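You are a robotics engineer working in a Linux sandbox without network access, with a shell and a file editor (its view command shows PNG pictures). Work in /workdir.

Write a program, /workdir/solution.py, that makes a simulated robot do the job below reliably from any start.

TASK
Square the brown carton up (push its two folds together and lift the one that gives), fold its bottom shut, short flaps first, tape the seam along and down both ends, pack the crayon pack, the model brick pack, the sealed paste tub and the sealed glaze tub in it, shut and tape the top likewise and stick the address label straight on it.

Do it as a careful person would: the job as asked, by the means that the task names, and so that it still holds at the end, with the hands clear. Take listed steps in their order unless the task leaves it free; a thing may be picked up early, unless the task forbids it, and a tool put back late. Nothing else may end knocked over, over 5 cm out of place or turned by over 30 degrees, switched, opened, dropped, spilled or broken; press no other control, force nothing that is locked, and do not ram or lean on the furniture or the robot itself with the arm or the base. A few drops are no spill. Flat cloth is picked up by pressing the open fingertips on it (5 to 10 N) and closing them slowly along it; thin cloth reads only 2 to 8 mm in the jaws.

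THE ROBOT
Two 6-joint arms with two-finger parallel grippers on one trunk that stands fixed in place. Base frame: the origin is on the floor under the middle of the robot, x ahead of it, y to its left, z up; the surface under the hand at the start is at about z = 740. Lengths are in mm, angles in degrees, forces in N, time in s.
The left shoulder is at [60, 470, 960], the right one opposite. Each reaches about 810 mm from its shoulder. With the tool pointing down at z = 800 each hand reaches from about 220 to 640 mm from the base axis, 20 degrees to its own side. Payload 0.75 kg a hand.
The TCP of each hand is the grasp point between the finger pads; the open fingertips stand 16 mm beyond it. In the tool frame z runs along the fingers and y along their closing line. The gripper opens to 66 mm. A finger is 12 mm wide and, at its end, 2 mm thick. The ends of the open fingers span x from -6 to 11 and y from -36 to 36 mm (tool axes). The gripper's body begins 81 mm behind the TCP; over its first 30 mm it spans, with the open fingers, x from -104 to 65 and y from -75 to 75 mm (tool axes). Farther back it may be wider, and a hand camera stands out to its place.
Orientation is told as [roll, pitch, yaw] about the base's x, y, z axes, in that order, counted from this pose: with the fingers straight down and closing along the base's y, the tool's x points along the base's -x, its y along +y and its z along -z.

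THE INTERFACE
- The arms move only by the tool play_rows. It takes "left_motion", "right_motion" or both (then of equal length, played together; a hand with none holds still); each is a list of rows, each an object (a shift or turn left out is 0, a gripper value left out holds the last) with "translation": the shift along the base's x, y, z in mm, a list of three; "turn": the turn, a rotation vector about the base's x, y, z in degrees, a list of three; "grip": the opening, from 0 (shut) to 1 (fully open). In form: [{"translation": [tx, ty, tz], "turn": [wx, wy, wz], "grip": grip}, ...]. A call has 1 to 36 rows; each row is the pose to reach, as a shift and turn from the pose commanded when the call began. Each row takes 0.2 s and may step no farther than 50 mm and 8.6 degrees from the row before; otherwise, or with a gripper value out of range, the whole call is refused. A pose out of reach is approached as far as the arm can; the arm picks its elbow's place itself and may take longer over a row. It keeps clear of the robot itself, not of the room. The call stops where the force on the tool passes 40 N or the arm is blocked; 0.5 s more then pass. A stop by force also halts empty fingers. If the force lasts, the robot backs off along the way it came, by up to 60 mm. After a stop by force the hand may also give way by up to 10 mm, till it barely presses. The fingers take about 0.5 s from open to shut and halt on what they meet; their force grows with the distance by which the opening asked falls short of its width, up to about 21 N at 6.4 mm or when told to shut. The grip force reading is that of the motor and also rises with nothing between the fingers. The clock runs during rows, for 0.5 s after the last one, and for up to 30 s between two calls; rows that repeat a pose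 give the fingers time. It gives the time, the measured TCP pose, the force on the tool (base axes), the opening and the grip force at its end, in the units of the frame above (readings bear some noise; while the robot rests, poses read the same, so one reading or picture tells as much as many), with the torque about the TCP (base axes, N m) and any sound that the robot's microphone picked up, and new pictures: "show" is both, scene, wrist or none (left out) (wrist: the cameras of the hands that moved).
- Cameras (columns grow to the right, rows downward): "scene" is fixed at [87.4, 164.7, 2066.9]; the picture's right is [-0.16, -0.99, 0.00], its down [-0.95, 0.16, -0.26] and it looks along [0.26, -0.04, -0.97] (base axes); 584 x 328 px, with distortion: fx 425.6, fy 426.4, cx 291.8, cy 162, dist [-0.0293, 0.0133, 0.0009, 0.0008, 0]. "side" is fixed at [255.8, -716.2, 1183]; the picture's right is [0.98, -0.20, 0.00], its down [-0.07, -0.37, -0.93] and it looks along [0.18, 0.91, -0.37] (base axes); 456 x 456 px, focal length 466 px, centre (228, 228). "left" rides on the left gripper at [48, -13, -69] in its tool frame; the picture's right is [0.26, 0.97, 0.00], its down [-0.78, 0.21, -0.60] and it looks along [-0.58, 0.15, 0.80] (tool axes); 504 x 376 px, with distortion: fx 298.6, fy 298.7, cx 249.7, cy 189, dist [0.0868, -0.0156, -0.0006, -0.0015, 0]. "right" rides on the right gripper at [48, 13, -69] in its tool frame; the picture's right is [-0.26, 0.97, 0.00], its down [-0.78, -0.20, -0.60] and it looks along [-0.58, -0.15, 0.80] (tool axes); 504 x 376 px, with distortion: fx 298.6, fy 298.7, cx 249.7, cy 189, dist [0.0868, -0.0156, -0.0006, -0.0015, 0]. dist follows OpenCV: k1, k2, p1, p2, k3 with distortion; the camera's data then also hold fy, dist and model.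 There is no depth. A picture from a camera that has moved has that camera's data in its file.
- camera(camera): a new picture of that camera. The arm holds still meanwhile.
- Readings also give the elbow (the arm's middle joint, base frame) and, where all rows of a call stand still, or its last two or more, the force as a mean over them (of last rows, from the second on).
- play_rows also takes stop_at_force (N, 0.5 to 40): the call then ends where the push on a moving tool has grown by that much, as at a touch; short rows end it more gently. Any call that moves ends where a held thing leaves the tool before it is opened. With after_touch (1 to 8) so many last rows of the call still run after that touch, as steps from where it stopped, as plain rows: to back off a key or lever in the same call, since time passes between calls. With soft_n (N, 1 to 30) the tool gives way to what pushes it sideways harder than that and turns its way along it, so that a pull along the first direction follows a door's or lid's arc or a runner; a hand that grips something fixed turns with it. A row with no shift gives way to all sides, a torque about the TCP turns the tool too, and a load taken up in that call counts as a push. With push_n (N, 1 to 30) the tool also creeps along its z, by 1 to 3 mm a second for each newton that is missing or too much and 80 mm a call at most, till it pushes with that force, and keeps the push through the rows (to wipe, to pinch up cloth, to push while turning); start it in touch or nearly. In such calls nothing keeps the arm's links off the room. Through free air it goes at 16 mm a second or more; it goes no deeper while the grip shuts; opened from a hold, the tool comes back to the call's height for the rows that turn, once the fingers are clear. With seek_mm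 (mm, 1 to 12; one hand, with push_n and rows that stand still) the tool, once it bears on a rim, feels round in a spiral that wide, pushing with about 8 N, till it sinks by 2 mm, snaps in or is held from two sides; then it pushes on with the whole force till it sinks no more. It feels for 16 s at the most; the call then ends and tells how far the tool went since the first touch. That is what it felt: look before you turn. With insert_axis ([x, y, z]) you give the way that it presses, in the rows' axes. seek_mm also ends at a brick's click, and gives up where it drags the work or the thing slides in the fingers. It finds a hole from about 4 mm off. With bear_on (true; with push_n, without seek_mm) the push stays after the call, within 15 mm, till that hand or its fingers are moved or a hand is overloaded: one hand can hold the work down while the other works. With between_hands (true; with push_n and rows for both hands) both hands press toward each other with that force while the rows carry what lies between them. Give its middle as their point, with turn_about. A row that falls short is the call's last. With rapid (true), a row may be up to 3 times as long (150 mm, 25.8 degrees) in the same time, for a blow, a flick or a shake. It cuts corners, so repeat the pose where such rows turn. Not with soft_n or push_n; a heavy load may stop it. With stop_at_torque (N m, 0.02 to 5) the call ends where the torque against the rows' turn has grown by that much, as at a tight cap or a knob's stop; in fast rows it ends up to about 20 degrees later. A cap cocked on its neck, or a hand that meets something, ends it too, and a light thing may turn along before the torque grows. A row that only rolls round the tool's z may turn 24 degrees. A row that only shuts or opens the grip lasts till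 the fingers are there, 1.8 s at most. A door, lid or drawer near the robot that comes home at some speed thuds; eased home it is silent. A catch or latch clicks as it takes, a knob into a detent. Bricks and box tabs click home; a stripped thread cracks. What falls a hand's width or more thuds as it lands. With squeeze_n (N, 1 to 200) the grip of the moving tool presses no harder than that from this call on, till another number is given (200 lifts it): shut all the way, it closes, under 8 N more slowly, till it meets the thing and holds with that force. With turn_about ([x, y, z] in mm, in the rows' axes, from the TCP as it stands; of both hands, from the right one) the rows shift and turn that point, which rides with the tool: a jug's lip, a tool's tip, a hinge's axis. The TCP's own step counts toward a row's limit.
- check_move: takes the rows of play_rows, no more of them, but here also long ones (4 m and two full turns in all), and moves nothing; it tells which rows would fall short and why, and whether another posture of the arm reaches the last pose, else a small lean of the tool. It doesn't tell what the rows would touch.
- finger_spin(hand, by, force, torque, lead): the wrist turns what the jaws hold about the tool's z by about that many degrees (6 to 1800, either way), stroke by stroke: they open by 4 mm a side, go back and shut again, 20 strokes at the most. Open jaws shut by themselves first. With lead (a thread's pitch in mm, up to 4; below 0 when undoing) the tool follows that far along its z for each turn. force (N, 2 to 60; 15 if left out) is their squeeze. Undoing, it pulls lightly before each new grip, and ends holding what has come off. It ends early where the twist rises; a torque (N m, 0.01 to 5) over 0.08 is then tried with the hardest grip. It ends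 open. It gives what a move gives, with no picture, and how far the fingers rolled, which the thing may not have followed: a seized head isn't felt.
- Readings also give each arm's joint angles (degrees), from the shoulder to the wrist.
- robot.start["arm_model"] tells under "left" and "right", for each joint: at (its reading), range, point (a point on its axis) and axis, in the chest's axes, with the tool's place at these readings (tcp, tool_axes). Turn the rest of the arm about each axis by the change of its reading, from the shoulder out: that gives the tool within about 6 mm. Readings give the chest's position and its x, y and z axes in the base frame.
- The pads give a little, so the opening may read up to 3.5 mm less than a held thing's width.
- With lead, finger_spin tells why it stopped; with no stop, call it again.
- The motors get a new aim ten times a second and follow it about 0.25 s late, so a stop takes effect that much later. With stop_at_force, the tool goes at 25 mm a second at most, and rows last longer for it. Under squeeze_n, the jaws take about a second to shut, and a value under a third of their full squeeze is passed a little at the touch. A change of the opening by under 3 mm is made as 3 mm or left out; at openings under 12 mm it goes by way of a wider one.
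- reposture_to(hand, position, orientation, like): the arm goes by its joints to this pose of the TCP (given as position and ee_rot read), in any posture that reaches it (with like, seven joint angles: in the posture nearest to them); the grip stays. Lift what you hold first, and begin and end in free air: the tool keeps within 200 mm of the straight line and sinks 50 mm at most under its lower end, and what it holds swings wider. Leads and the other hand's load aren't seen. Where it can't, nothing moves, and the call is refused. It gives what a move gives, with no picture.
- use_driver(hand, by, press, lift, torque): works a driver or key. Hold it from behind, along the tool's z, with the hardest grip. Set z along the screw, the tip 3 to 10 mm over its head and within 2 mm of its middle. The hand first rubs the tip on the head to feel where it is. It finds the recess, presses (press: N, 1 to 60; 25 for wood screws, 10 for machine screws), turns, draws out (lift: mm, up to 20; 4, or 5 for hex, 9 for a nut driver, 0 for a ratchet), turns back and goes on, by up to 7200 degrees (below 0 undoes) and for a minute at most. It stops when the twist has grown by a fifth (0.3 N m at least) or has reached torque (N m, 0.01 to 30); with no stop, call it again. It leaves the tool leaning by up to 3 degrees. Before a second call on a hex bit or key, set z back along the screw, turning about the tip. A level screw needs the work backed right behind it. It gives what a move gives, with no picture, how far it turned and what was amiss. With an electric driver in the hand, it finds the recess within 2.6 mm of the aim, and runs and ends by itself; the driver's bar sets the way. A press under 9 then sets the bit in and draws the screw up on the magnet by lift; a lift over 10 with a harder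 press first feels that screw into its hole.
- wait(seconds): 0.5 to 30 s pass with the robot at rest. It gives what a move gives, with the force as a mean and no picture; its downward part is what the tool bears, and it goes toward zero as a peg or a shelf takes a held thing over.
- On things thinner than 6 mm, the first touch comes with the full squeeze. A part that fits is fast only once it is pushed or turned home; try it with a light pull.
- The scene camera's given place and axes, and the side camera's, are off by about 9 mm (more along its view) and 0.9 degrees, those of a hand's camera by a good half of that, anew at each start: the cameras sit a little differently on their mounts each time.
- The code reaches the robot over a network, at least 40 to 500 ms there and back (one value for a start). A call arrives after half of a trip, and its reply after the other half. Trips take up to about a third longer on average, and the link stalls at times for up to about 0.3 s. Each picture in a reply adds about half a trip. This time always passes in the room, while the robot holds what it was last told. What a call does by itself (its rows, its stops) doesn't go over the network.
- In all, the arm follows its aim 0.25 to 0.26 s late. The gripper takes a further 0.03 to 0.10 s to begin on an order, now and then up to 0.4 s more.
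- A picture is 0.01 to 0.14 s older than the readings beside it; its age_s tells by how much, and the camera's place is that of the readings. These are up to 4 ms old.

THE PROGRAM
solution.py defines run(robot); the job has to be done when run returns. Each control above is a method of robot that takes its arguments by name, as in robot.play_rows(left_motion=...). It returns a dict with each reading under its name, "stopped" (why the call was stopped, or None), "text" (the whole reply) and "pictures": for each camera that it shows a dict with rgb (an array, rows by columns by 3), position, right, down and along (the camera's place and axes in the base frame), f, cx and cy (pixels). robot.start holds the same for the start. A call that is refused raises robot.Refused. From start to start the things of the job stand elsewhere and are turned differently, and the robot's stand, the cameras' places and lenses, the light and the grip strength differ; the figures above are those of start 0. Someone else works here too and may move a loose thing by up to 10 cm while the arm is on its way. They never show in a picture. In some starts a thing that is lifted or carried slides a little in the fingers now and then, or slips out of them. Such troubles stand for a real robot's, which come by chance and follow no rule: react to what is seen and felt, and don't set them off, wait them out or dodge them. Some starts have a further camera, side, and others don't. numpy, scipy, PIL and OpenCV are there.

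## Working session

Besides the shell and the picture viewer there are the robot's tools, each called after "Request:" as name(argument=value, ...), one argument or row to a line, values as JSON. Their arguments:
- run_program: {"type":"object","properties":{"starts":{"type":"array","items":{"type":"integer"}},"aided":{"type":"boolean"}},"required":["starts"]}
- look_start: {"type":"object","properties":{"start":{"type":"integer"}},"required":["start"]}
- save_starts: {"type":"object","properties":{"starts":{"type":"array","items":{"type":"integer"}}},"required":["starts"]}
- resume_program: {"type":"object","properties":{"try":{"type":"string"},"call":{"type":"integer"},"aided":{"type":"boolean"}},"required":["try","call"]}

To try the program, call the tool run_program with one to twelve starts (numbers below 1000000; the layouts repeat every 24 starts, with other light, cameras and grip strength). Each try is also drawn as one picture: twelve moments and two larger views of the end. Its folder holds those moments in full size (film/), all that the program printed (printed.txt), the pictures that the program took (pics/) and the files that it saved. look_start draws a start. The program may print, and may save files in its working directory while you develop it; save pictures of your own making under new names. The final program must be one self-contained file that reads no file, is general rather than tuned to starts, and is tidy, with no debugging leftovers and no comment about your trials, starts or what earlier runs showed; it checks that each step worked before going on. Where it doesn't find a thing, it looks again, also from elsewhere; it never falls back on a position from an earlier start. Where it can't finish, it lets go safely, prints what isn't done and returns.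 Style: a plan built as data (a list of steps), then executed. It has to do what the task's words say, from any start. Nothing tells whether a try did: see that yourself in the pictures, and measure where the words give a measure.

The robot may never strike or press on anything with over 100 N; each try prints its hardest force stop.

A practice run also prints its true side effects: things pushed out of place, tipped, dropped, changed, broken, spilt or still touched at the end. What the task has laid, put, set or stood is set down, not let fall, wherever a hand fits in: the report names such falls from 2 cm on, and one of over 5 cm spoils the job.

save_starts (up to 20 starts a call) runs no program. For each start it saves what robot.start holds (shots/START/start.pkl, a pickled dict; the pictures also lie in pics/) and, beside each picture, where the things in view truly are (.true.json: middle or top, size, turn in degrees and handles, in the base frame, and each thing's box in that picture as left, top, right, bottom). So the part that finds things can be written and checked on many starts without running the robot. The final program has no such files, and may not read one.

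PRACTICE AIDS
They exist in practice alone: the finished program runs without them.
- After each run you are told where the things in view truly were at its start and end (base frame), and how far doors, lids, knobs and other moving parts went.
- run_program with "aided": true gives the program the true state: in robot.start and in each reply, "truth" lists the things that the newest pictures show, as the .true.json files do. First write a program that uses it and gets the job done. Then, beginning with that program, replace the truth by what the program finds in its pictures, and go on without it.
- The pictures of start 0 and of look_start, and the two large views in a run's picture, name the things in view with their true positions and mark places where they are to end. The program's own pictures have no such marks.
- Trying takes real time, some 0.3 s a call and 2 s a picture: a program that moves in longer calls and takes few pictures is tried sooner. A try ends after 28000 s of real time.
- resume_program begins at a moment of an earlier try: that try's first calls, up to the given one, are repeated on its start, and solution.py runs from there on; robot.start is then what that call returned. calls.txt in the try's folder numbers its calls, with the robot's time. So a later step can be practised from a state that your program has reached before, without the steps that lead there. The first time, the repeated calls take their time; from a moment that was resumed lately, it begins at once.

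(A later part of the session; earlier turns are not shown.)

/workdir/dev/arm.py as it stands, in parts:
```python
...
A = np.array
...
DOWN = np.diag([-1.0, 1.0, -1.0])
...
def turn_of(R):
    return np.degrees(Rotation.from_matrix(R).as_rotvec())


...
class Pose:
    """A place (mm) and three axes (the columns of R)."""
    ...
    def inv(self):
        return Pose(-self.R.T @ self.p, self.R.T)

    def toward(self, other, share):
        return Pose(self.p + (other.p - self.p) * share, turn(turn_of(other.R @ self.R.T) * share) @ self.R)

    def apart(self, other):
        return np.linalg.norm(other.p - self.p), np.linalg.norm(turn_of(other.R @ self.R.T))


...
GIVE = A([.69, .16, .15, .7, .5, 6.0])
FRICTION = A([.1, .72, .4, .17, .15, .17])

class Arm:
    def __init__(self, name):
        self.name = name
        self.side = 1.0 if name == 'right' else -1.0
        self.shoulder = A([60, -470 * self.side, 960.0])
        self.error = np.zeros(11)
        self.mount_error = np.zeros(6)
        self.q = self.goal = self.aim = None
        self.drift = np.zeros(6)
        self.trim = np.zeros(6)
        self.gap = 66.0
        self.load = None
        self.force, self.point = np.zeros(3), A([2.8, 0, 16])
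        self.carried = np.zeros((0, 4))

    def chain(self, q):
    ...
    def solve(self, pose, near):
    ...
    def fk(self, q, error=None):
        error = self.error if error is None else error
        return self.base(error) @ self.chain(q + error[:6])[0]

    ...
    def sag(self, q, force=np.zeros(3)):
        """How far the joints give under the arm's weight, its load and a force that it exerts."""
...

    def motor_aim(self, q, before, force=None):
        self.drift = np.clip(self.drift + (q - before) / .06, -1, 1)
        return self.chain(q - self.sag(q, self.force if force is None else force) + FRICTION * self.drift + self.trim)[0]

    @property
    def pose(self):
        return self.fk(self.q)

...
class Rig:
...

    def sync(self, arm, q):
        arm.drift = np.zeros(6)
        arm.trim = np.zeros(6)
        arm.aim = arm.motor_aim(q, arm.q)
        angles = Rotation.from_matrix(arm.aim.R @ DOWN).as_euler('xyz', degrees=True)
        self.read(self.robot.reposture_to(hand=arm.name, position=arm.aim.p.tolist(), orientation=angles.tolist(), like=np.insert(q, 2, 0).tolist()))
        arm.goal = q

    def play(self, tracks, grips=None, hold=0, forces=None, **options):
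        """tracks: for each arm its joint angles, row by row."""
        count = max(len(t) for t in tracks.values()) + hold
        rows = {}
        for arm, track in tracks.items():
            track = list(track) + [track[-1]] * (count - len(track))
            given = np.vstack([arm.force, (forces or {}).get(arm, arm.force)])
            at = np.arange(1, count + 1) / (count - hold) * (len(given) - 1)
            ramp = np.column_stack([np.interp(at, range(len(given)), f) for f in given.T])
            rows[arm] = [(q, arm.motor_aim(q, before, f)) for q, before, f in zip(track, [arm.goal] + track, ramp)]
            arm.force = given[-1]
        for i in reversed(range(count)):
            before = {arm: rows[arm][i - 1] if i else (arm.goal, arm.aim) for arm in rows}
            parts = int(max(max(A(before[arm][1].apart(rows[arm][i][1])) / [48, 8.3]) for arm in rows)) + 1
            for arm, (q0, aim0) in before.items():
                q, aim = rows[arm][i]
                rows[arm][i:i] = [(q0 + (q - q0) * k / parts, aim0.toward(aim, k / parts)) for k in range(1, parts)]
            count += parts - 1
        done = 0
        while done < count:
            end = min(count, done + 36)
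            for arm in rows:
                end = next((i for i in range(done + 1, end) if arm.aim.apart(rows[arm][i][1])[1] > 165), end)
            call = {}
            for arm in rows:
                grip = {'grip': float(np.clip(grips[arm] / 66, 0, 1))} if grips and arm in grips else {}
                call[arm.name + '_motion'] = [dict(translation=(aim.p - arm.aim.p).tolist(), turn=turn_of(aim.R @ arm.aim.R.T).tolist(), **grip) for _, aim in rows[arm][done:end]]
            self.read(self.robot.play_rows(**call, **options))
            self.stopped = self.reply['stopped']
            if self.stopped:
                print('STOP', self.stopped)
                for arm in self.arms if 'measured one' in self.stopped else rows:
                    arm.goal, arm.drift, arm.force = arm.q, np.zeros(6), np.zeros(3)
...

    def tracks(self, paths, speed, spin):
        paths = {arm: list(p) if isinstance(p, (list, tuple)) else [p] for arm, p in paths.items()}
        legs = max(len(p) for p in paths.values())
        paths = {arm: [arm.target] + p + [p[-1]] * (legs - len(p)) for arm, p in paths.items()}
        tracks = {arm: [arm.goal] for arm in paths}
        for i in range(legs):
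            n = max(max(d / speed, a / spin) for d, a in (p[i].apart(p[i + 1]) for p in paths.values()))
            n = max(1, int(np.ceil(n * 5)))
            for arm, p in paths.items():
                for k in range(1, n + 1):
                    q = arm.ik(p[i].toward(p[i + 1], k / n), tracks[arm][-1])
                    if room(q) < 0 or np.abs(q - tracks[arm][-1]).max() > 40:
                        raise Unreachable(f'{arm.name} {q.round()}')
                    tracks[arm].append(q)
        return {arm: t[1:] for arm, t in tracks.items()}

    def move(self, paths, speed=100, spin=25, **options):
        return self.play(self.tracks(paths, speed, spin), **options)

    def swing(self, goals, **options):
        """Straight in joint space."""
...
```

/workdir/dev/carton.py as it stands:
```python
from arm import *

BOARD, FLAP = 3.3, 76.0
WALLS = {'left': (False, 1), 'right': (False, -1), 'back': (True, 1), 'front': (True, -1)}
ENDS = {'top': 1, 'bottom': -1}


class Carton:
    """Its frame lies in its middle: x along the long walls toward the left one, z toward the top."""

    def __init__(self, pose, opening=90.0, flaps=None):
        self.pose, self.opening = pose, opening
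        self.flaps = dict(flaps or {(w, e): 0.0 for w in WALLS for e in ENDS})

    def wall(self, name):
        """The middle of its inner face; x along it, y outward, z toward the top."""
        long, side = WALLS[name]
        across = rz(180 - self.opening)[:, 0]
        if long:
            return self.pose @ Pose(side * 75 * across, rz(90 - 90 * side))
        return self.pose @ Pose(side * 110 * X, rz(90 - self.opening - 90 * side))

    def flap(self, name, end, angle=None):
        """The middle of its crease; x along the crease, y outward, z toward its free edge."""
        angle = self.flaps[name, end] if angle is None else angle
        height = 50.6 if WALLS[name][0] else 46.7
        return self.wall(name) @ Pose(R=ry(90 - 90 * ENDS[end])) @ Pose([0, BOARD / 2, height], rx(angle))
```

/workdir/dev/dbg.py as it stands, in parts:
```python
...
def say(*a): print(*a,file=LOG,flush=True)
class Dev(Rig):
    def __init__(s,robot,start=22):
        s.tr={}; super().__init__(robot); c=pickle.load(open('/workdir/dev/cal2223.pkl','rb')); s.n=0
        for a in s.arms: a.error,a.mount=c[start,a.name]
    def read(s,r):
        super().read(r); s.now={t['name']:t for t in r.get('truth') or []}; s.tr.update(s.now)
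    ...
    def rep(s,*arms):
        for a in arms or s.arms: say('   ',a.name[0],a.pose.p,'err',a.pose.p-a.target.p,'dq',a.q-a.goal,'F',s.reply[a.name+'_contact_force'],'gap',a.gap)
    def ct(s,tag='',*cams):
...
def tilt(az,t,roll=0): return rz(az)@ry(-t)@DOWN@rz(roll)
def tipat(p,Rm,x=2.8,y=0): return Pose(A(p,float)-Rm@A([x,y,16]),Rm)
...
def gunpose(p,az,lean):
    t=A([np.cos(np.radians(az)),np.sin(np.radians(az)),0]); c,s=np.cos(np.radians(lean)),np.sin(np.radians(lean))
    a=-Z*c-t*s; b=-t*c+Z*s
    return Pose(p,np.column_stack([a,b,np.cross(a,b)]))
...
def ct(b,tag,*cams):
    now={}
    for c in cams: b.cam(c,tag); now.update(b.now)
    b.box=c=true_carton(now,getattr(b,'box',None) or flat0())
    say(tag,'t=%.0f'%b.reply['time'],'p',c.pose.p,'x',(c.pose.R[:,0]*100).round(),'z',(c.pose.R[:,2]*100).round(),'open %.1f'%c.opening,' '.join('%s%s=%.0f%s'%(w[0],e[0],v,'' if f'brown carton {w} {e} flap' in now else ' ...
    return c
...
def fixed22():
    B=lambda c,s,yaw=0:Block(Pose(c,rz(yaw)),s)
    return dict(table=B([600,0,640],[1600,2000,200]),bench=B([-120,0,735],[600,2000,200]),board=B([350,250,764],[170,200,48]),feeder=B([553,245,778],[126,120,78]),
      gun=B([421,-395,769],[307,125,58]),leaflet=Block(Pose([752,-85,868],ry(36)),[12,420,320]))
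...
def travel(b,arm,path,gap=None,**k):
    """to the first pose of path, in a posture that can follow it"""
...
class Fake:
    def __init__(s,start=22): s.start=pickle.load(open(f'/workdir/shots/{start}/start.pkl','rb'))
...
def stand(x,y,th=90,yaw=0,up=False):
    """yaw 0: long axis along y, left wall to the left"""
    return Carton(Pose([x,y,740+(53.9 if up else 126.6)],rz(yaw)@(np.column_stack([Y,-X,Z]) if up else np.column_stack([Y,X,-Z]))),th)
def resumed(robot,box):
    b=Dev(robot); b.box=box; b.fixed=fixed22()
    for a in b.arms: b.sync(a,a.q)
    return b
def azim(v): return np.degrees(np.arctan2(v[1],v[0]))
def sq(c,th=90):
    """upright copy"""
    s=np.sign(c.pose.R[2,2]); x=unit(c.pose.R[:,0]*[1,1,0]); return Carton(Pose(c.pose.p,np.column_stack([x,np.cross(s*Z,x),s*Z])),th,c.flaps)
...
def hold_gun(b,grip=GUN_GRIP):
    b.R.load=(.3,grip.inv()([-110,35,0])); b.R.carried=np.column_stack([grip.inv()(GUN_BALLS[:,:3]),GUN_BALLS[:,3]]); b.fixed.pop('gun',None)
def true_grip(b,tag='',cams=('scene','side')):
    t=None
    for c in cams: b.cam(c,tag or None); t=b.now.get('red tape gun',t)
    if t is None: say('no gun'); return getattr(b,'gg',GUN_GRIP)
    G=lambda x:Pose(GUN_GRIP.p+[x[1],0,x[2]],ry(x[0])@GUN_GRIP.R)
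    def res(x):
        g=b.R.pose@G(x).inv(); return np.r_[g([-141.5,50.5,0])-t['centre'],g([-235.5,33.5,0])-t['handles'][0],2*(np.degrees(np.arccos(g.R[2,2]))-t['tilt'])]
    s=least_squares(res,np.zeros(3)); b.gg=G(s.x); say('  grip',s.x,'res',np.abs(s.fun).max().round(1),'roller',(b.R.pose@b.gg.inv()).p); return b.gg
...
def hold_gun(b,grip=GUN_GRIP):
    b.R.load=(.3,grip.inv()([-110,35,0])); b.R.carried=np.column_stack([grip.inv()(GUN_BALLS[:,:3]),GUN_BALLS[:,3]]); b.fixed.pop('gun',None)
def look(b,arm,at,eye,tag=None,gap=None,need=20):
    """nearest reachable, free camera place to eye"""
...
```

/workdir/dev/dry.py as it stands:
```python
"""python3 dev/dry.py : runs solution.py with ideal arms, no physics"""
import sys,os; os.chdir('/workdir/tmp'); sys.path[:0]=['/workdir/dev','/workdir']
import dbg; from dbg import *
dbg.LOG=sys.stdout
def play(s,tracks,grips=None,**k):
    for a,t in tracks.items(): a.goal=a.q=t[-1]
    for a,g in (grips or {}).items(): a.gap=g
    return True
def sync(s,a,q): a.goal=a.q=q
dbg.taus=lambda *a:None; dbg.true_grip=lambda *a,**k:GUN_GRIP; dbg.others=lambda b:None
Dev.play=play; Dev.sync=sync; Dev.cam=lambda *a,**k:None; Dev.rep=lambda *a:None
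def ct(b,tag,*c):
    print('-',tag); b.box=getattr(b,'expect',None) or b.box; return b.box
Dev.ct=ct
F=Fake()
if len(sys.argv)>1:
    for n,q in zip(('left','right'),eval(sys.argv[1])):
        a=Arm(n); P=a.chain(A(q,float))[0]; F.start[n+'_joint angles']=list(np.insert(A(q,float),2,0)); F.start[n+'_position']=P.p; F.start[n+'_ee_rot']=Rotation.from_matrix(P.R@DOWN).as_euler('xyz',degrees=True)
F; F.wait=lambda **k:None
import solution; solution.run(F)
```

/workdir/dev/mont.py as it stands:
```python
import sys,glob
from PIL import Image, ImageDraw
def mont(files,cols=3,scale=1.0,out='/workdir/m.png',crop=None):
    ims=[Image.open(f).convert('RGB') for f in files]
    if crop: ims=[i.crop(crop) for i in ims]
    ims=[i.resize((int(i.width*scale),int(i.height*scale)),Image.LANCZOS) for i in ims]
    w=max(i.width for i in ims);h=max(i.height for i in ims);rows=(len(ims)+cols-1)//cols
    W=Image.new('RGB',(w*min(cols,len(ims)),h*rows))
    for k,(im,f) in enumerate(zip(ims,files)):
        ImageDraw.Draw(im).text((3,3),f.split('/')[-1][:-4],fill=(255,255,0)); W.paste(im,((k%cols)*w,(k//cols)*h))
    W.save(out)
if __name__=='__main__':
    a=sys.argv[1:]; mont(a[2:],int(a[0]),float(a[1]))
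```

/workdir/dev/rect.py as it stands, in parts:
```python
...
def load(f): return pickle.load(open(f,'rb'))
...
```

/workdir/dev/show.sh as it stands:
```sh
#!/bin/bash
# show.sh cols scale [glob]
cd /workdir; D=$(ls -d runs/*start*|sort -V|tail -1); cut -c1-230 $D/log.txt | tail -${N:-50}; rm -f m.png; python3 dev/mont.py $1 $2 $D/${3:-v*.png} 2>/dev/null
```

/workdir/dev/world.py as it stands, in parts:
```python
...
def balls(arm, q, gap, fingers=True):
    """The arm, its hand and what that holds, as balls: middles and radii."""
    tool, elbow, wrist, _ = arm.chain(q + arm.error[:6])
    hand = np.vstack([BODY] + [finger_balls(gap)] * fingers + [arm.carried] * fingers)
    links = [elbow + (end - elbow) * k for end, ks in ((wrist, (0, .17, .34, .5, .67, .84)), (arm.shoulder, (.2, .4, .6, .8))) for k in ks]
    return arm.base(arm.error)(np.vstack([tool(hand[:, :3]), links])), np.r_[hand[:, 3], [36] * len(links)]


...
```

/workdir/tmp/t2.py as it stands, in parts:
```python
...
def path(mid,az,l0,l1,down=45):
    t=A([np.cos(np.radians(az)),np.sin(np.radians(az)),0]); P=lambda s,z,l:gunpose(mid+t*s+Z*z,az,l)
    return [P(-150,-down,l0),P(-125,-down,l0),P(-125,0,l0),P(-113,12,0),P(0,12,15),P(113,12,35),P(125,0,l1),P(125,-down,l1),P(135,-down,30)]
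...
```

```bash
cd /workdir; dev/show.sh 4 0.62 'v*left.png' | grep -v '^\[\]' | cut -c1-130
```

```text
start t=525 p [ 421.  -119.   866.4] x [-34.  94.   0.] z [  -0.    0. -100.] open 92.4 lt=0 lb=90 rt=0? rb=88? bt=0? bb=90 ft=0? 
  grip [-7.6  0.9  1.4] res 4.5 roller [374.5  -5.8 862.7]
  look cost 81
  travel l 2 [  27.   55.   56. -115.  -77.   -6.] [  27.   55.   56. -115.  -77.   -6.] clear 22 back
   off [ 0.  -0.5  0.3  0.   0.4  0.6]
l57 t=538 p [ 421.  -118.9  866.4] x [-34.  94.   0.] z [  -0.    0. -100.] open 92.4 lt=0 lb=90 rt=0? rb=88? bt=2 bb=90 ft=0? fb=
    r [339.9 130.4 961.5] err [0. 0. 0.] dq [0. 0. 0. 0. 0. 0.] F [-2.5, -15.2, -1.7] gap 22.8
      tau [-2.56, 0.94, 2.43, 1.2, -2.27, 0.17] q-cmd [0.0, 1.66, 0.62, 0.66, 0.16, 0.62]
l54 t=541 p [ 421.  -118.9  866.4] x [-34.  94.   0.] z [  -0.    0. -100.] open 92.4 lt=0 lb=90 rt=0? rb=88? bt=2 bb=90 ft=0? fb=
    r [344.4 124.  990.4] err [  3.2  -0.7 -15. ] dq [-0.3  1.4 -0.1  0.  -0.2 -0.3] F [3.5, 21.6, -9.0] gap 22.8
      tau [3.94, 5.85, 0.21, 0.53, 4.13, 0.32] q-cmd [0.13, 3.77, 0.09, 0.88, -0.06, 0.97]
['heard: snap']
l51 t=543 p [ 421.  -118.9  866.4] x [-34.  94.   0.] z [  -0.    0. -100.] open 92.4 lt=0 lb=90 rt=0? rb=88? bt=2 bb=90 ft=0? fb=
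    r [346.5 116.8 997.6] err [  2.9  -1.1 -14.4] dq [-0.2  1.3  0.   0.2 -0.2 -0.6] F [3.5, 20.6, -10.1] gap 22.5
      tau [3.72, 6.66, 0.71, 0.69, 4.0, 0.26] q-cmd [0.16, 3.62, 0.2, 1.0, -0.12, 0.7]
l48 t=545 p [ 421.  -118.9  866.4] x [-34.  94.   0.] z [  -0.    0. -100.] open 92.4 lt=0 lb=90 rt=0? rb=88? bt=2 bb=90 ft=0? fb=
    r [ 348.5  109.4 1003.9] err [  2.2  -1.3 -14.4] dq [-0.2  1.1  0.3  0.1 -0.2 -0.6] F [3.7, 19.8, -9.5] gap 22.5
      tau [3.46, 6.31, 0.47, 0.62, 3.84, 0.31] q-cmd [0.21, 3.42, 0.55, 0.92, -0.07, 0.74]
l45 t=546 p [ 421.  -118.9  866.4] x [-34.  94.   0.] z [  -0.    0. -100.] open 92.4 lt=0 lb=90 rt=0? rb=88? bt=2 bb=90 ft=0? fb=
    r [ 351.8  102.3 1010.9] err [  2.8  -0.8 -13.2] dq [-0.2  1.2 -0.   0.2 -0.2 -0.9] F [4.4, 18.4, -7.6] gap 22.5
      tau [2.75, 5.2, -0.07, 0.25, 3.39, 0.27] q-cmd [0.17, 3.49, 0.16, 1.05, -0.12, 0.4]
l42 t=548 p [ 421.  -118.9  866.4] x [-34.  94.   0.] z [  -0.    0. -100.] open 92.4 lt=0 lb=90 rt=0? rb=88? bt=2 bb=90 ft=0? fb=
    r [ 354.6   95.4 1015.3] err [  2.8   0.  -14.3] dq [-0.2  1.6 -0.3 -0.1 -0.4 -0.5] F [3.8, 18.5, -8.6] gap 22.5
      tau [3.26, 5.87, 0.26, 0.5, 3.63, 0.3] q-cmd [0.21, 3.81, -0.06, 0.77, -0.32, 0.78]
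l39 t=550 p [ 421.  -118.9  866.4] x [-34.  94.   0.] z [  -0.    0. -100.] open 92.4 lt=0 lb=90 rt=0? rb=88? bt=2 bb=90 ft=0? fb=
    r [ 356.6   87.1 1021.5] err [  1.9  -0.2 -13.1] dq [-0.2  1.2  0.1  0.1 -0.2 -0.5] F [3.4, 17.4, -8.7] gap 22.5
      tau [3.24, 5.95, 0.42, 0.44, 3.42, 0.24] q-cmd [0.25, 3.42, 0.26, 0.95, -0.05, 0.77]
off t=552 p [ 421.  -118.9  866.4] x [-34.  94.   0.] z [  -0.    0. -100.] open 92.4 lt=0 lb=90 rt=0? rb=88? bt=2 bb=90 ft=0? fb=
    r [ 343.2  119.8 1029.3] err [ 0.2 -0.2 -5.3] dq [ 0.   0.5  0.1 -0.1 -0.2  0.8] F [-2.1, -15.0, -3.1] gap 22.5
      tau [-2.85, 0.7, 2.52, 1.22, -2.27, 0.23] q-cmd [-0.09, 1.36, 1.15, 0.34, 0.03, 1.42]
  look cost 144
  travel l 1 [  27.   25.  101. -126.  -61.   82.] [  27.   25.  101. -126.  -61.   82.] clear 25 other arm
   off [-0.1  0.4  0.4  0.5  0.3 -1.4]
```

View /workdir/m.png

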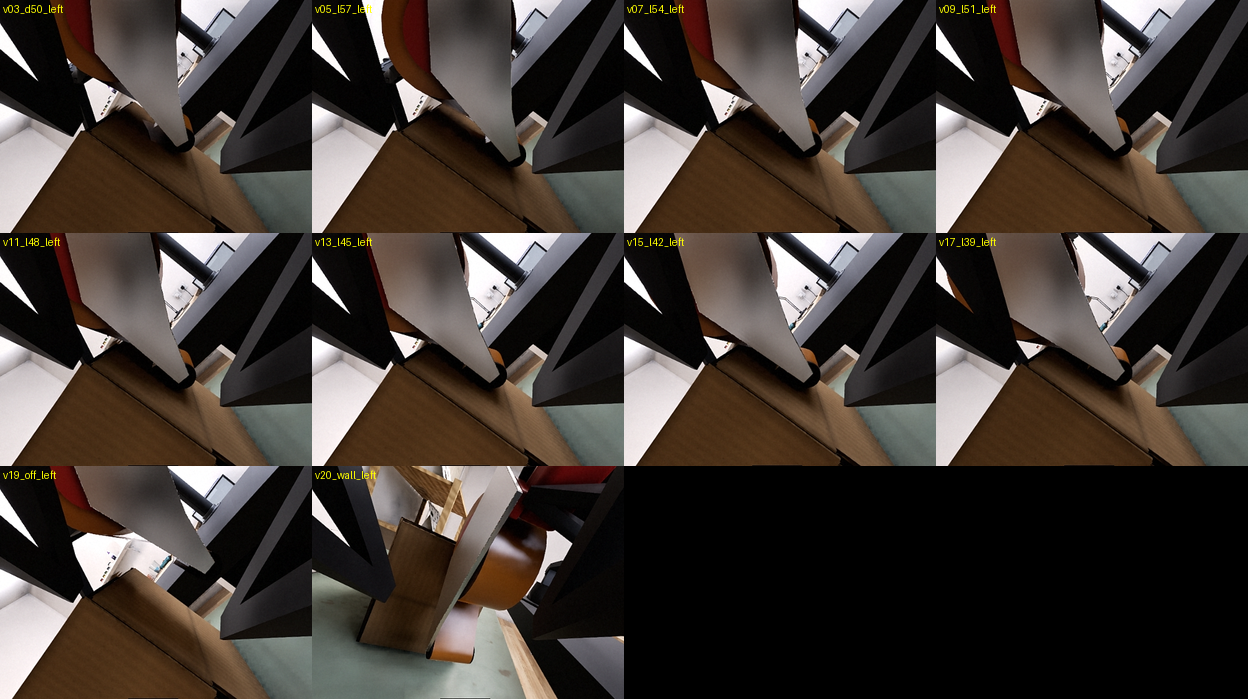

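```bash
cd /workdir
cat > solution.py <<'E'
import sys; sys.path.insert(0,'/workdir/dev')
from dbg import *
def run(robot):
    b=Dev.__new__(Dev); b.tr={}; Rig.__init__(b,robot); L,R=b.arms; rng=np.random.default_rng(3); D=[]
    b.sync(R,A([0,-5,100,0,80,0.])); b.sync(L,A([0,-5,100,0,80,0.]))
    n=0
    while n<22:
        q=A([rng.uniform(-5,5),rng.uniform(-50,60),rng.uniform(35,140),rng.uniform(-110,110),rng.uniform(25,95),rng.uniform(-60,60)])
        ok=True
        for u in np.linspace(0,1,8):
            for a in b.arms:
                P,r=balls(a,a.goal+(q-a.goal)*u,66); ok&=(P[:,2]-r).min()>860 and P[:,2].max()<1500 and a.fk(a.goal+(q-a.goal)*u).p[0]>250
        if not ok: continue
        n+=1; b.swing({L:q,R:q})
        if b.stopped: continue
        for s in ([1,1,1,1,1,1],[-1,-1,-1,-1,-1,-1],[1,1,-1,1,-1,1],[-1,-1,1,-1,1,-1]):
            s=A(s); g=L.goal+s*4; q0={a:a.q for a in b.arms}; F0={a:b.reply[a.name+'_contact_force'] for a in b.arms}
            b.play({a:[a.goal+s*4*k/5 for k in range(1,6)] for a in b.arms},hold=1)
            for a in b.arms: D.append(dict(arm=a.name,q0=q0[a],q=a.q,cmd=a.solve(a.aim,a.q),s=s,F0=F0[a],F=b.reply[a.name+'_contact_force'],T=b.reply[a.name+'_ft_torque'],stop=b.stopped))
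    pickle.dump(D,open('fr.pkl','wb'))
E
```

```text
(no output)
```

Request:
run_program(
  starts=[22,23],
)

```text
start 22: the program ran to its end; ended at 227 s after 100 calls; force stops 4, the hardest at 40 N; side effects: none; picture: runs/048_start22/film.png
truly, at the start (base frame, mm): crayon pack middle [305.0, 290.0, 758.0], turned -90.0 degrees; brown carton inside top [350.0, -10.0, 818.0], turned -90.0 degrees; model brick pack middle [395.0, 200.0, 765.0], turned -90.0 degrees; sealed paste tub middle [395.0, 310.0, 768.0], turned -90.0 degrees; sealed glaze tub middle [305.0, 182.0, 767.0], turned -90.0 degrees; address label middle [529.0, 245.0, 815.0], turned -90.0 degrees; label feeder middle [555.0, 245.0, 777.0], turned -90.0 degrees; brown carton left bottom flap middle [310.0, 25.0, 748.0], turned to 0.0 degrees (shut 90.0, open 0.0); brown carton front bottom flap middle [306.0, -10.0, 742.0], turned to 0.0 degrees (shut 90.0, open 0.0); brown carton left wall middle [395.0, 25.0, 748.0], turned to 2.0 degrees (shut 90.0, open 0.0); order parts board middle [350.0, 250.0, 744.0], turned -90.0 degrees; brown carton back wall middle [395.0, -160.0, 751.0], turned to 178.0 degrees (shut 90.0, open 0.0); brown carton back bottom flap middle [306.0, -160.0, 751.0], turned to 0.0 degrees (shut 90.0, open 0.0); brown carton left top flap middle [480.0, 25.0, 748.0], turned to 0.0 degrees (shut 90.0, open 0.0); brown carton front top flap middle [484.0, -10.0, 742.0], turned to 0.0 degrees (shut 90.0, open 0.0); brown carton right bottom flap middle [310.0, -195.0, 744.0], turned to -0.0 degrees (shut 90.0, open 0.0)
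truly, at the end (base frame, mm): crayon pack middle [305.0, 290.0, 758.0], turned -90.0 degrees; brown carton inside top [350.0, -10.0, 818.0], turned -90.0 degrees; model brick pack middle [395.0, 200.0, 765.0], turned -90.0 degrees; sealed paste tub middle [395.0, 310.0, 768.0], turned -90.0 degrees; sealed glaze tub middle [305.0, 182.0, 767.0], turned -90.0 degrees; address label middle [529.0, 245.0, 815.0], turned -90.0 degrees; folded t-shirt middle [420.0, -663.0, 771.0], turned -89.0 degrees; folded t-shirt middle [429.0, -658.0, 750.0], turned -91.0 degrees; red tape gun middle [421.0, -395.0, 769.0], turned 0.0 degrees
truly, parts that move: brown carton left bottom flap turns from 90 (shut) to 0 (open) degrees: 0 at the start, 0 to 0 on the way, 0 at the end; brown carton front bottom flap turns from 90 (shut) to 0 (open) degrees: 0 at the start, 0 to 0 on the way, 0 at the end; brown carton left wall turns from 90 (shut) to 0 (open) degrees: 2 at the start, 2 to 2 on the way, 2 at the end; brown carton back wall turns from 90 (shut) to 0 (open) degrees: 178 at the start, 178 to 178 on the way, 178 at the end; brown carton back bottom flap turns from 90 (shut) to 0 (open) degrees: 0 at the start, 0 to 0 on the way, 0 at the end; brown carton left top flap turns from 90 (shut) to 0 (open) degrees: 0 at the start, 0 to 0 on the way, 0 at the end; brown carton front top flap turns from 90 (shut) to 0 (open) degrees: 0 at the start, 0 to 0 on the way, 0 at the end; brown carton right bottom flap turns from 90 (shut) to 0 (open) degrees: -0 at the start, -0 to -0 on the way, -0 at the end
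STOP stopped in row 3 (left hand): the force on the tool passed its limit at 40 N (the readings are from after the stop); the commanded pose is now the measured one
STOP stopped in row 6 (left hand): the force on the tool passed its limit at 40 N (the readings are from after the stop); the commanded pose is now the measured one
STOP stopped in row 5 (left hand): the force on the tool passed its limit at 40 N (the readings are from after the stop); the commanded pose is now the measured one
STOP stopped in row 16 (left hand): the force on the tool passed its limit at 40 N (the readings are from after the stop); the commanded pose is now the measured one

start 23: the program ran to its end; ended at 242 s after 100 calls; force stops 3, the hardest at 40 N; side effects: none; picture: runs/048_start23/film.png
truly, at the start (base frame, mm): brown carton middle [395.0, -10.0, 742.0], turned -90.0 degrees; crayon pack middle [305.0, 290.0, 758.0], turned -90.0 degrees; brown carton inside top [350.0, -10.0, 818.0], turned -90.0 degrees; model brick pack middle [395.0, 200.0, 765.0], turned -90.0 degrees; sealed paste tub middle [395.0, 310.0, 768.0], turned -90.0 degrees; sealed glaze tub middle [305.0, 182.0, 767.0], turned -90.0 degrees; address label middle [529.0, 245.0, 815.0], turned -90.0 degrees; order parts board middle [350.0, 250.0, 744.0], turned -90.0 degrees; label feeder middle [555.0, 245.0, 777.0], turned -90.0 degrees; brown carton left bottom flap middle [310.0, 25.0, 748.0], turned to 0.0 degrees (shut 90.0, open 0.0); brown carton front bottom flap middle [306.0, -10.0, 742.0], turned to 0.0 degrees (shut 90.0, open 0.0); brown carton back bottom flap middle [306.0, -160.0, 751.0], turned to 0.0 degrees (shut 90.0, open 0.0); brown carton left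 wall middle [395.0, 25.0, 748.0], turned to 2.0 degrees (shut 90.0, open 0.0); brown carton back wall middle [395.0, -160.0, 751.0], turned to 178.0 degrees (shut 90.0, open 0.0); brown carton left top flap middle [480.0, 25.0, 748.0], turned to 0.0 degrees (shut 90.0, open 0.0); brown carton front top flap middle [484.0, -10.0, 742.0], turned to 0.0 degrees (shut 90.0, open 0.0)
truly, at the end (base frame, mm): crayon pack middle [305.0, 290.0, 758.0], turned -90.0 degrees; brown carton inside top [350.0, -10.0, 818.0], turned -90.0 degrees; model brick pack middle [395.0, 200.0, 765.0], turned -90.0 degrees; sealed paste tub middle [395.0, 310.0, 768.0], turned -90.0 degrees; sealed glaze tub middle [305.0, 182.0, 767.0], turned -90.0 degrees; address label middle [529.0, 245.0, 815.0], turned -90.0 degrees; folded t-shirt middle [420.0, -663.0, 771.0], turned -89.0 degrees; folded t-shirt middle [429.0, -658.0, 750.0], turned -91.0 degrees; red tape gun middle [421.0, -395.0, 769.0], turned 0.0 degrees
truly, parts that move: brown carton left bottom flap turns from 90 (shut) to 0 (open) degrees: 0 at the start, 0 to 0 on the way, 0 at the end; brown carton front bottom flap turns from 90 (shut) to 0 (open) degrees: 0 at the start, 0 to 0 on the way, 0 at the end; brown carton back bottom flap turns from 90 (shut) to 0 (open) degrees: 0 at the start, 0 to 0 on the way, 0 at the end; brown carton left wall turns from 90 (shut) to 0 (open) degrees: 2 at the start, 2 to 2 on the way, 2 at the end; brown carton back wall turns from 90 (shut) to 0 (open) degrees: 178 at the start, 178 to 178 on the way, 178 at the end; brown carton left top flap turns from 90 (shut) to 0 (open) degrees: 0 at the start, 0 to 0 on the way, 0 at the end; brown carton front top flap turns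 from 90 (shut) to 0 (open) degrees: 0 at the start, 0 to 0 on the way, 0 at the end; brown carton back top flap turns from 90 (shut) to 0 (open) degrees: 0 at the start, 0 to 0 on the way, 0 at the end
STOP stopped in row 3 (left hand): the force on the tool passed its limit at 40 N (the readings are from after the stop); the commanded pose is now the measured one
STOP stopped in row 4 (left hand): the force on the tool passed its limit at 40 N (the readings are from after the stop); the commanded pose is now the measured one
STOP stopped in row 12 (left hand): the force on the tool passed its limit at 40 N (the readings are from after the stop); the commanded pose is now the measured one
```

```bash
cd /workdir; cat > dev/an_fr2.py <<'E'
import sys,pickle; sys.path.insert(0,'/workdir/dev')
from arm import *
import arm as M
np.set_printoptions(suppress=True,linewidth=200,precision=2)
for st in (22,23):
  D=pickle.load(open(f'/workdir/runs/048_start{st}/fr.pkl','rb'))
  for nm in('left','right'):
    a=Arm(nm); d=[x for x in D if x['arm']==nm and not x['stop']]
    tg=A([a.sag(x['q'])/GIVE for x in d]); e=A([x['q']-x['cmd'] for x in d]); s=A([x['s'] for x in d])
    for j in range(6):
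        Xm=np.column_stack([np.ones(len(d)),tg[:,j],-s[:,j],-s[:,j]*np.abs(tg[:,j])]); c,*_=np.linalg.lstsq(Xm,e[:,j],rcond=None)
        print(st,nm,'J%d'%(j+1),c.round(3),'rms %.2f'%(Xm@c-e[:,j]).std(),'tg range',tg[:,j].min().round(1),tg[:,j].max().round(1))
D=pickle.load(open(f'/workdir/runs/048_start22/fr.pkl','rb'))
for x in D:
    dF=A(x['F'])-x['F0']
    if x['arm']=='left' and (x['stop'] or np.linalg.norm(dF)>28): print(x['q'].round(),x['s'],A(x['F0']),A(x['F']),'|dF| %.0f'%np.linalg.norm(dF),bool(x['stop']))
E
python3 dev/an_fr2.py
```

```text
22 left J1 [0.19 0.   0.2  0.  ] rms 0.50 tg range 0.0 0.0
22 left J2 [0.14 0.01 0.19 0.1 ] rms 0.58 tg range -0.1 8.6
22 left J3 [-0.36  0.28  0.21  0.03] rms 0.98 tg range 2.5 3.7
22 left J4 [-0.89  1.91  0.12  0.58] rms 1.00 tg range -0.4 0.4
22 left J5 [0.27 0.39 0.16 0.16] rms 0.73 tg range -0.3 0.5
22 left J6 [ 0.41  9.13 -0.01  0.55] rms 1.26 tg range -0.1 0.1
22 right J1 [0.24 0.   0.07 0.  ] rms 0.32 tg range 0.0 0.0
22 right J2 [ 0.07 -0.01  0.18  0.1 ] rms 0.46 tg range -0.2 8.7
22 right J3 [-2.54  0.9   0.04  0.08] rms 1.19 tg range 2.6 3.7
22 right J4 [-1.2   2.6   0.31 -0.09] rms 1.25 tg range -0.4 0.4
22 right J5 [-0.03  0.6   0.14  0.43] rms 0.83 tg range -0.3 0.5
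22 right J6 [ 0.95 14.38  0.01  0.09] rms 1.13 tg range -0.1 0.1
23 left J1 [-0.07  0.    0.15  0.  ] rms 0.51 tg range 0.0 0.0
23 left J2 [0.22 0.09 0.26 0.09] rms 0.42 tg range -0.0 8.7
23 left J3 [0.24 0.13 0.14 0.1 ] rms 0.64 tg range 2.5 3.7
23 left J4 [-0.03  1.12  0.12  0.32] rms 0.48 tg range -0.4 0.4
23 left J5 [0.14 0.41 0.07 0.35] rms 0.45 tg range -0.3 0.5
23 left J6 [-0.74  0.8   0.09 -0.79] rms 0.70 tg range -0.1 0.1
23 right J1 [ 0.03  0.   -0.01  0.  ] rms 0.35 tg range 0.0 0.0
23 right J2 [0.09 0.   0.23 0.08] rms 0.36 tg range -0.1 8.7
23 right J3 [-3.16  1.12 -0.29  0.16] rms 0.97 tg range 2.6 3.7
23 right J4 [-0.89  1.7   0.21  0.04] rms 0.81 tg range -0.4 0.4
23 right J5 [0.4  0.17 0.15 0.39] rms 0.70 tg range -0.3 0.5
23 right J6 [ 0.62  7.81  0.06 -0.82] rms 0.84 tg range -0.1 0.1
[  3.  36.  42. -30.  30. -35.] [-1 -1  1 -1  1 -1] [-9.4  2.1 -0.6] [19.5 -1.6  3.3] |dF| 29 False
[ -2.  44.  49. -45.  60.  42.] [-1 -1  1 -1  1 -1] [-18.   -0.2  -1.1] [20.7 -1.3 -1.8] |dF| 39 False
[  5.  27.  58.  10.  74. -54.] [-1 -1  1 -1  1 -1] [-14.1   2.1  -3.3] [17.3 -2.   3.4] |dF| 32 False
[  4. -25.  90. -80.  62.   8.] [1 1 1 1 1 1] [  5.3 -12.6 -13.4] [-0.2  1.4 -4.3] |dF| 18 True
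```

```bash
cd /workdir; cat > dev/an_fr2.py <<'E'
import sys,pickle; sys.path.insert(0,'/workdir/dev')
from arm import *
np.set_printoptions(suppress=True,linewidth=200,precision=2)
for st in (22,23):
  D=pickle.load(open(f'/workdir/runs/048_start{st}/fr.pkl','rb'))
  for nm in('left','right'):
    a=Arm(nm); d=[x for x in D if x['arm']==nm]; G=[d[i:i+4] for i in range(0,len(d),4)]; G=[g for g in G if not any(x['stop'] for x in g)]
    tg=A([np.mean([a.sag(x['q'])/GIVE for x in g],0) for g in G])
    fr=A([-np.mean([(x['q']-x['cmd'])*x['s'] for x in g],0) for g in G]); mean=A([np.mean([(x['q']-x['cmd']) for x in g],0) for g in G])
    o=[]
    for j in range(6):
        Xm=np.column_stack([np.ones(len(G)),np.abs(tg[:,j])]); c,*_=np.linalg.lstsq(Xm,fr[:,j],rcond=None); o.append('%.2f+%.3f (%.2f; mean %.2f)'%(*c,(Xm@c-fr[:,j]).std(),fr[:,j].mean()))
    print(st,nm,' | '.join(o))
    if st==22 and nm=='right':
        for t,m,f in zip(tg,mean,fr): print(t[1:5],m,f)
E
python3 dev/an_fr2.py; grep -n . runs/048_start22/calls.txt | head -3
```

```text
22 left 0.15+0.000 (0.17; mean 0.15) | 0.11+0.116 (0.09; mean 0.62) | 0.71+-0.123 (0.14; mean 0.29) | 0.12+0.538 (0.14; mean 0.22) | 0.22+-0.096 (0.13; mean 0.20) | 0.04+-0.178 (0.13; mean 0.03)
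22 right 0.09+0.000 (0.08; mean 0.09) | 0.19+0.095 (0.06; mean 0.61) | 1.02+-0.203 (0.14; mean 0.33) | 0.32+-0.183 (0.11; mean 0.29) | 0.19+0.263 (0.10; mean 0.25) | 0.01+-0.353 (0.13; mean -0.01)
[ 2.62  3.7  -0.07  0.41] [-0.01  0.55  0.49 -0.17  0.16  0.08] [-0.04  0.49  0.41  0.53  0.29 -0.43]
[1.71 3.62 0.31 0.09] [0.15 0.51 0.46 0.15 0.31 0.07] [ 0.14  0.35  0.32  0.3   0.25 -0.05]
[ 6.37  3.68 -0.09  0.22] [ 0.32  0.37 -0.04 -4.92  0.59  4.52] [ 0.05  0.87  0.23  0.41  0.2  -0.12]
[ 0.7   3.37 -0.21  0.08] [ 0.    0.07 -1.21 -4.15 -0.15  3.84] [0.19 0.28 0.34 0.11 0.42 0.05]
[ 7.43  2.78 -0.37 -0.2 ] [ 0.1  -0.6   2.21 -0.57 -1.17 -0.36] [0.08 0.84 0.58 0.23 0.08 0.12]
[4.09 3.49 0.4  0.12] [ 0.01 -0.14  1.05 -0.28 -0.58 -0.67] [ 0.14  0.57  0.49  0.47  0.3  -0.04]
[2.79 3.53 0.09 0.34] [ 0.41 -0.32  0.7  -0.61  0.18 -0.1 ] [ 0.07  0.51  0.21  0.34  0.34 -0.07]
[ 1.39  3.27 -0.12  0.07] [ 0.96 -0.18 -0.56 -1.46  1.54  1.59] [0.24 0.25 0.42 0.08 0.13 0.14]
[8.19 3.72 0.03 0.42] [ 0.08  0.11  2.42 -1.85 -1.17  1.19] [ 0.02  1.05 -0.1   0.34  0.49 -0.14]
[8.55 3.56 0.31 0.19] [ 0.37  1.05  0.56 -0.91  0.96  0.02] [0.05 0.87 0.23 0.21 0.09 0.09]
[ 7.28  3.5  -0.17  0.21] [ 0.2  -0.38  2.37 -0.41 -1.16 -0.37] [-0.01  0.8   0.49  0.34  0.14  0.03]
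[ 3.87  3.54 -0.25  0.21] [ 0.58  0.04 -0.31 -1.8   0.72  1.3 ] [0.18 0.55 0.33 0.23 0.31 0.01]
[0.18 2.72 0.07 0.44] [ 0.43 -0.2  -0.47 -0.43  0.62 -0.05] [-0.04  0.18  0.37  0.35  0.25 -0.08]
[ 5.56  3.67 -0.22  0.33] [ 0.31 -0.24  1.   -1.69 -0.12  1.69] [0.09 0.69 0.34 0.22 0.23 0.05]
[ 8.3   3.46 -0.23  0.19] [ 0.24 -0.51  2.59 -0.94 -0.9   0.85] [0.01 1.08 0.46 0.25 0.16 0.15]
[ 2.92  3.18 -0.24  0.34] [ 0.28  0.74 -1.76 -2.38  1.24  3.01] [ 0.14  0.39  0.28  0.31  0.33 -0.  ]
[ 3.36  3.39 -0.22  0.11] [ 0.23 -0.5  -0.03 -1.67  1.11  2.08] [0.13 0.53 0.41 0.2  0.28 0.05]
[3.92 3.22 0.1  0.4 ] [ 0.12 -0.08  0.6  -0.39  0.13  0.1 ] [0.09 0.65 0.13 0.25 0.27 0.02]
23 left 0.15+0.000 (0.29; mean 0.15) | 0.23+0.089 (0.11; mean 0.61) | 0.17+0.090 (0.14; mean 0.48) | 0.12+0.328 (0.20; mean 0.19) | 0.09+0.286 (0.14; mean 0.16) | 0.07+-0.524 (0.21; mean 0.03)
23 right -0.01+0.000 (0.17; mean -0.01) | 0.23+0.081 (0.09; mean 0.58) | 0.46+-0.063 (0.21; mean 0.25) | 0.20+0.130 (0.18; mean 0.23) | 0.20+0.180 (0.15; mean 0.25) | 0.06+-1.069 (0.16; mean -0.01)
1:1 1.9 s reposture_to
2:2 3.1 s reposture_to
3:3 5.5 s play_rows
```

```bash
cd /workdir
python3 - <<'E'
import re
s=open('dev/arm.py').read()
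s=s.replace("FRICTION = A([.1, .72, .4, .17, .15, .17])","FRICTION, LOAD_FRICTION = A([.1, .2, .33, .22, .22, 0]), A([0, .6, 0, 0, 0, 0])")
s=s.replace('''    def motor_aim(self, q, before, force=None):
        self.drift = np.clip(self.drift + (q - before) / .06, -1, 1)
        return self.chain(q - self.sag(q, self.force if force is None else force) + FRICTION * self.drift + self.trim)[0]
''','''    def motor_aim(self, q, force, drift=0.0):
        """What to command so that the joints get to q, drifting that way (-1 to 1) against their friction."""
        sag = self.sag(q, force)
        return self.chain(q - sag + (FRICTION + LOAD_FRICTION * np.abs(sag)) * drift + self.trim)[0]
''')
s=s.replace("        self.drift = np.zeros(6)\n        self.trim","        self.trim",1)
a=s.index("    def sync(self"); b=s.index("    def tracks(")
s=s[:a]+'''    def sync(self, arm, q):
        """Command a pose outright, so that the shifts which follow start from a known one."""
        arm.goal, arm.trim = q, np.zeros(6)
        arm.aim = arm.motor_aim(q, arm.force)
        angles = Rotation.from_matrix(arm.aim.R @ DOWN).as_euler('xyz', degrees=True)
        self.read(self.robot.reposture_to(hand=arm.name, position=arm.aim.p.tolist(), orientation=angles.tolist(), like=np.insert(q, 2, 0).tolist()))

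    def play(self, tracks, grips=None, hold=0, forces=None, **options):
        """tracks: each arm's joint angles, row by row; forces: what each is to exert by the end, or stage by stage."""
        count = max(len(t) for t in tracks.values())
        rows = {}
        for arm, track in tracks.items():
            track = list(track) + [track[-1]] * (count + hold - len(track))
            given = np.vstack([arm.force, (forces or {}).get(arm, arm.force)])
            at = np.arange(1, len(track) + 1) / count * (len(given) - 1)
            ramp = np.column_stack([np.interp(at, range(len(given)), f) for f in given.T])
            rows[arm], drift = [(arm.goal, arm.force, arm.aim)], np.zeros(6)
            for q, force in zip(track, ramp):
                drift = np.clip(drift + (q - rows[arm][-1][0]) / .06, -1, 1)
                rows[arm].append((q, force, arm.motor_aim(q, force, drift)))
        for i in range(count + hold, 0, -1):
            parts = int(max(max(A(r[i - 1][2].apart(r[i][2])) / [48, 8.3]) for r in rows.values())) + 1
            for r in rows.values():
                (q0, _, aim0), (q, force, aim) = r[i - 1:i + 1]
                r[i:i] = [(q0 + (q - q0) * k / parts, force, aim0.toward(aim, k / parts)) for k in range(1, parts)]
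        self.sounds = ''
        done, count = 1, len(rows[arm])
        while done < count:
            end = min(count, done + 34)
            for arm in rows:
                end = next((i for i in range(done + 1, end) if arm.aim.apart(rows[arm][i][2])[1] > 165), end)
            call = {}
            for arm in rows:
                arm.goal, arm.force, last = rows[arm][end - 1]
                aims = [row[2] for row in rows[arm][done:end]] + [last, arm.motor_aim(arm.goal, arm.force)]
                grip = {'grip': float(np.clip(grips[arm] / 66, 0, 1))} if grips and arm in grips else {}
                call[arm.name + '_motion'] = [dict(translation=(aim.p - arm.aim.p).tolist(), turn=turn_of(aim.R @ arm.aim.R.T).tolist(), **grip) for aim in aims]
                arm.aim = aims[-1]
            self.read(self.robot.play_rows(**call, **options))
            self.stopped = self.reply['stopped']
            self.sounds += ''.join(line for line in self.reply['text'].splitlines() if line.startswith('heard'))
            if self.stopped:
                self.note('STOP', self.stopped)
                for arm in self.arms if 'measured one' in self.stopped else rows:
                    arm.force = np.zeros(3)
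                    self.sync(arm, arm.q)
                return False
            done = end
        return True

    def note(self, *words):
        print(*words)

'''+s[b:]
open('dev/arm.py','w').write(s)
s=open('dev/dbg.py').read()
s+='''Dev.note=lambda s,*a:say('!!',*a)
'''
open('dev/dbg.py','w').write(s)
E
cat > solution.py <<'E'
import sys; sys.path.insert(0,'/workdir/dev')
from dbg import *
def run(robot):
    b=resumed(robot,stand(422,-117,90,20)); L,R=b.arms; e='bottom'; b.box.flaps.update({('left',e):88,('right',e):88,('back',e):90,('front',e):90}); hold_gun(b); c=sq(b.ct('start','scene','side'))
    az=azim(c.pose.R[:,0]); t=c.pose.R[:,0]; mid=c.pose([0,0,-52.3]); n=np.cross(t,Z)
    H=lambda z,s=75,tl=30:tipat(mid+t*s+Z*z,tilt(az+180,tl,0),7.7)
    g=true_grip(b); R.point=g.inv().p
    P=lambda s,z,l:gunpose(mid+t*s+Z*z,az,l)@g
    b.move({L:H(0),R:P(-50,12,10)},speed=25,forces={L:-Z*28,R:-Z*8})
    def st(tag,*cams):
        s=b.sounds; b.ct(tag,'scene',*cams); true_grip(b,cams=('scene',)); b.rep(R); say('     ',s)
    b.move({R:P(0,12,5)},speed=25)
    b.move({L:H(40,85)},speed=40,forces={L:0*Z})
    w=mid+t*113.3-Z*35
    b.move({L:tipat([330,250,1010],tilt(-60,10,0))})
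    b.move({R:[P(60,12,25),P(105,12,40)]},speed=25); st('s105')
    for a,l,f in((0,50,4),(45,60,2),(90,68,1)):
        u=np.radians(a); b.move({R:P(113.3+12*np.sin(u),12*np.cos(u),l)},speed=15,forces={R:-t*f*np.sin(u)-Z*f*np.cos(u)}); st('e%d'%a)
    b.move({R:P(125.3,-25,68)},speed=20,forces={R:-t*2}); st('d25')
    b.move({R:P(125.3,-75,68)},speed=20); st('d75')
    for l in (62,56,50,44,38):
        b.move({R:P(125.3,-75,l)},speed=20,spin=8); s=b.sounds; st('l%d'%l)
        if 'snap' in s: break
    b.move({R:P(160,-70,l)},speed=30,forces={R:0*t}); b.move({R:P(150,70,30)},speed=60); st('up')
    b.fixed['gun']=fixed22()['gun']; b.fixed.pop('gun')
    G0=Pose([562.5,-445.5,769])@g
    b.travel(R,[G0+[0,0,80],G0+[0,0,5]]); st('over','side')
    b.look(L,w,w+t*160+n*40+Z*75,"wall")
E
sed -i 's/^def sync(s,a,q): a.goal=a.q=q/def sync(s,a,q): a.goal=a.q=q\nDev.sounds=""/' dev/dry.py; python3 dev/dry.py "[[-20,0,100,0,80,0],[60,30,80,80,-65,-125]]" | grep -v '^-\|^ *$'
```

```text
  travel r 2 [   9.    8.  126.    4.   46. -168.] [   9.   20.  128.    4.   31. -168.] clear 77 table
   off [0. 0. 0. 0. 0. 0.]
  look cost 0
  travel l 1 [ 43.  19.  95.  23.  51. -71.] [ 43.  19.  95.  23.  51. -71.] clear 70 left
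   off [0. 0. 0. 0. 0. 0.]
```

Request:
resume_program(
  try="047_start22",
  call=307,
  aided=true,
)

```text
start 22: the program ran to its end; ended at 568 s after 63 calls; force stops 3, the hardest at 40 N; side effects: tape gun is still touched; picture: runs/049_start22/film.png
truly, at the start (base frame, mm): crayon pack middle [305.0, 290.0, 758.0], turned -90.0 degrees; brown carton inside top [350.0, -10.0, 818.0], turned -90.0 degrees; model brick pack middle [395.0, 200.0, 765.0], turned -90.0 degrees; sealed paste tub middle [395.0, 310.0, 768.0], turned -90.0 degrees; sealed glaze tub middle [305.0, 182.0, 767.0], turned -90.0 degrees; address label middle [529.0, 245.0, 815.0], turned -90.0 degrees; label feeder middle [555.0, 245.0, 777.0], turned -90.0 degrees; brown carton left bottom flap middle [310.0, 25.0, 748.0], turned to 0.0 degrees (shut 90.0, open 0.0); brown carton front bottom flap middle [306.0, -10.0, 742.0], turned to 0.0 degrees (shut 90.0, open 0.0); brown carton left wall middle [395.0, 25.0, 748.0], turned to 2.0 degrees (shut 90.0, open 0.0); order parts board middle [350.0, 250.0, 744.0], turned -90.0 degrees; brown carton back wall middle [395.0, -160.0, 751.0], turned to 178.0 degrees (shut 90.0, open 0.0); brown carton back bottom flap middle [306.0, -160.0, 751.0], turned to 0.0 degrees (shut 90.0, open 0.0); brown carton left top flap middle [480.0, 25.0, 748.0], turned to 0.0 degrees (shut 90.0, open 0.0); brown carton front top flap middle [484.0, -10.0, 742.0], turned to 0.0 degrees (shut 90.0, open 0.0); brown carton right bottom flap middle [310.0, -195.0, 744.0], turned to -0.0 degrees (shut 90.0, open 0.0)
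truly, at the end (base frame, mm): brown carton middle [351.0, -149.0, 866.0], turned -71.0 degrees; crayon pack middle [305.0, 290.0, 758.0], turned -90.0 degrees; brown carton inside top [423.0, -124.0, 911.0], turned -71.0 degrees; model brick pack middle [395.0, 200.0, 765.0], turned -90.0 degrees; sealed paste tub middle [395.0, 310.0, 768.0], turned -90.0 degrees; sealed glaze tub middle [305.0, 182.0, 767.0], turned -90.0 degrees; address label middle [529.0, 245.0, 815.0], turned -90.0 degrees; red tape gun middle [422.0, -395.0, 834.0], turned 1.0 degrees; brown carton left wall middle [385.0, -15.0, 866.0], turned to 92.4 degrees (shut 90.0, open 0.0); brown carton left bottom flap middle [399.0, -51.0, 913.0], turned to 90.0 degrees (shut 90.0, open 0.0); brown carton left top flap middle [385.0, -15.0, 782.0], turned to 0.3 degrees (shut 90.0, open 0.0); brown carton right wall middle [460.0, -226.0, 866.0], turned to 92.4 degrees (shut 90.0, open 0.0); brown carton back bottom flap middle [458.0, -105.0, 917.0], turned to 90.3 degrees (shut 90.0, open 0.0); brown carton right top flap middle [459.0, -226.0, 782.0], turned to -0.0 degrees (shut 90.0, open 0.0); brown carton back wall middle [494.0, -92.0, 866.0], turned to 87.6 degrees (shut 90.0, open 0.0); brown carton front bottom flap middle [387.0, -137.0, 917.0], turned to 90.3 degrees (shut 90.0, open 0.0)
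truly, parts that move: brown carton left bottom flap turns from 90 (shut) to 0 (open) degrees: 0 at the start, 0 to 90.8 on the way, 90 at the end; brown carton front bottom flap turns from 90 (shut) to 0 (open) degrees: 0 at the start, 0 to 90.4 on the way, 90.3 at the end; brown carton left wall turns from 90 (shut) to 0 (open) degrees: 2 at the start, 2 to 92.4 on the way, 92.4 at the end; brown carton back wall turns from 90 (shut) to 0 (open) degrees: 178 at the start, 87.6 to 178 on the way, 87.6 at the end; brown carton back bottom flap turns from 90 (shut) to 0 (open) degrees: 0 at the start, 0 to 90.3 on the way, 90.3 at the end; brown carton left top flap turns from 90 (shut) to 0 (open) degrees: 0 at the start, 0 to 0.3 on the way, 0.3 at the end; brown carton front top flap turns from 90 (shut) to 0 (open) degrees: 0 at the start, -0.7 to 0.4 on the way, 0.4 at the end; brown carton right bottom flap turns from 90 (shut) to 0 (open) degrees: -0 at the start, -0 to 93.8 on the way, 93.7 at the end
```

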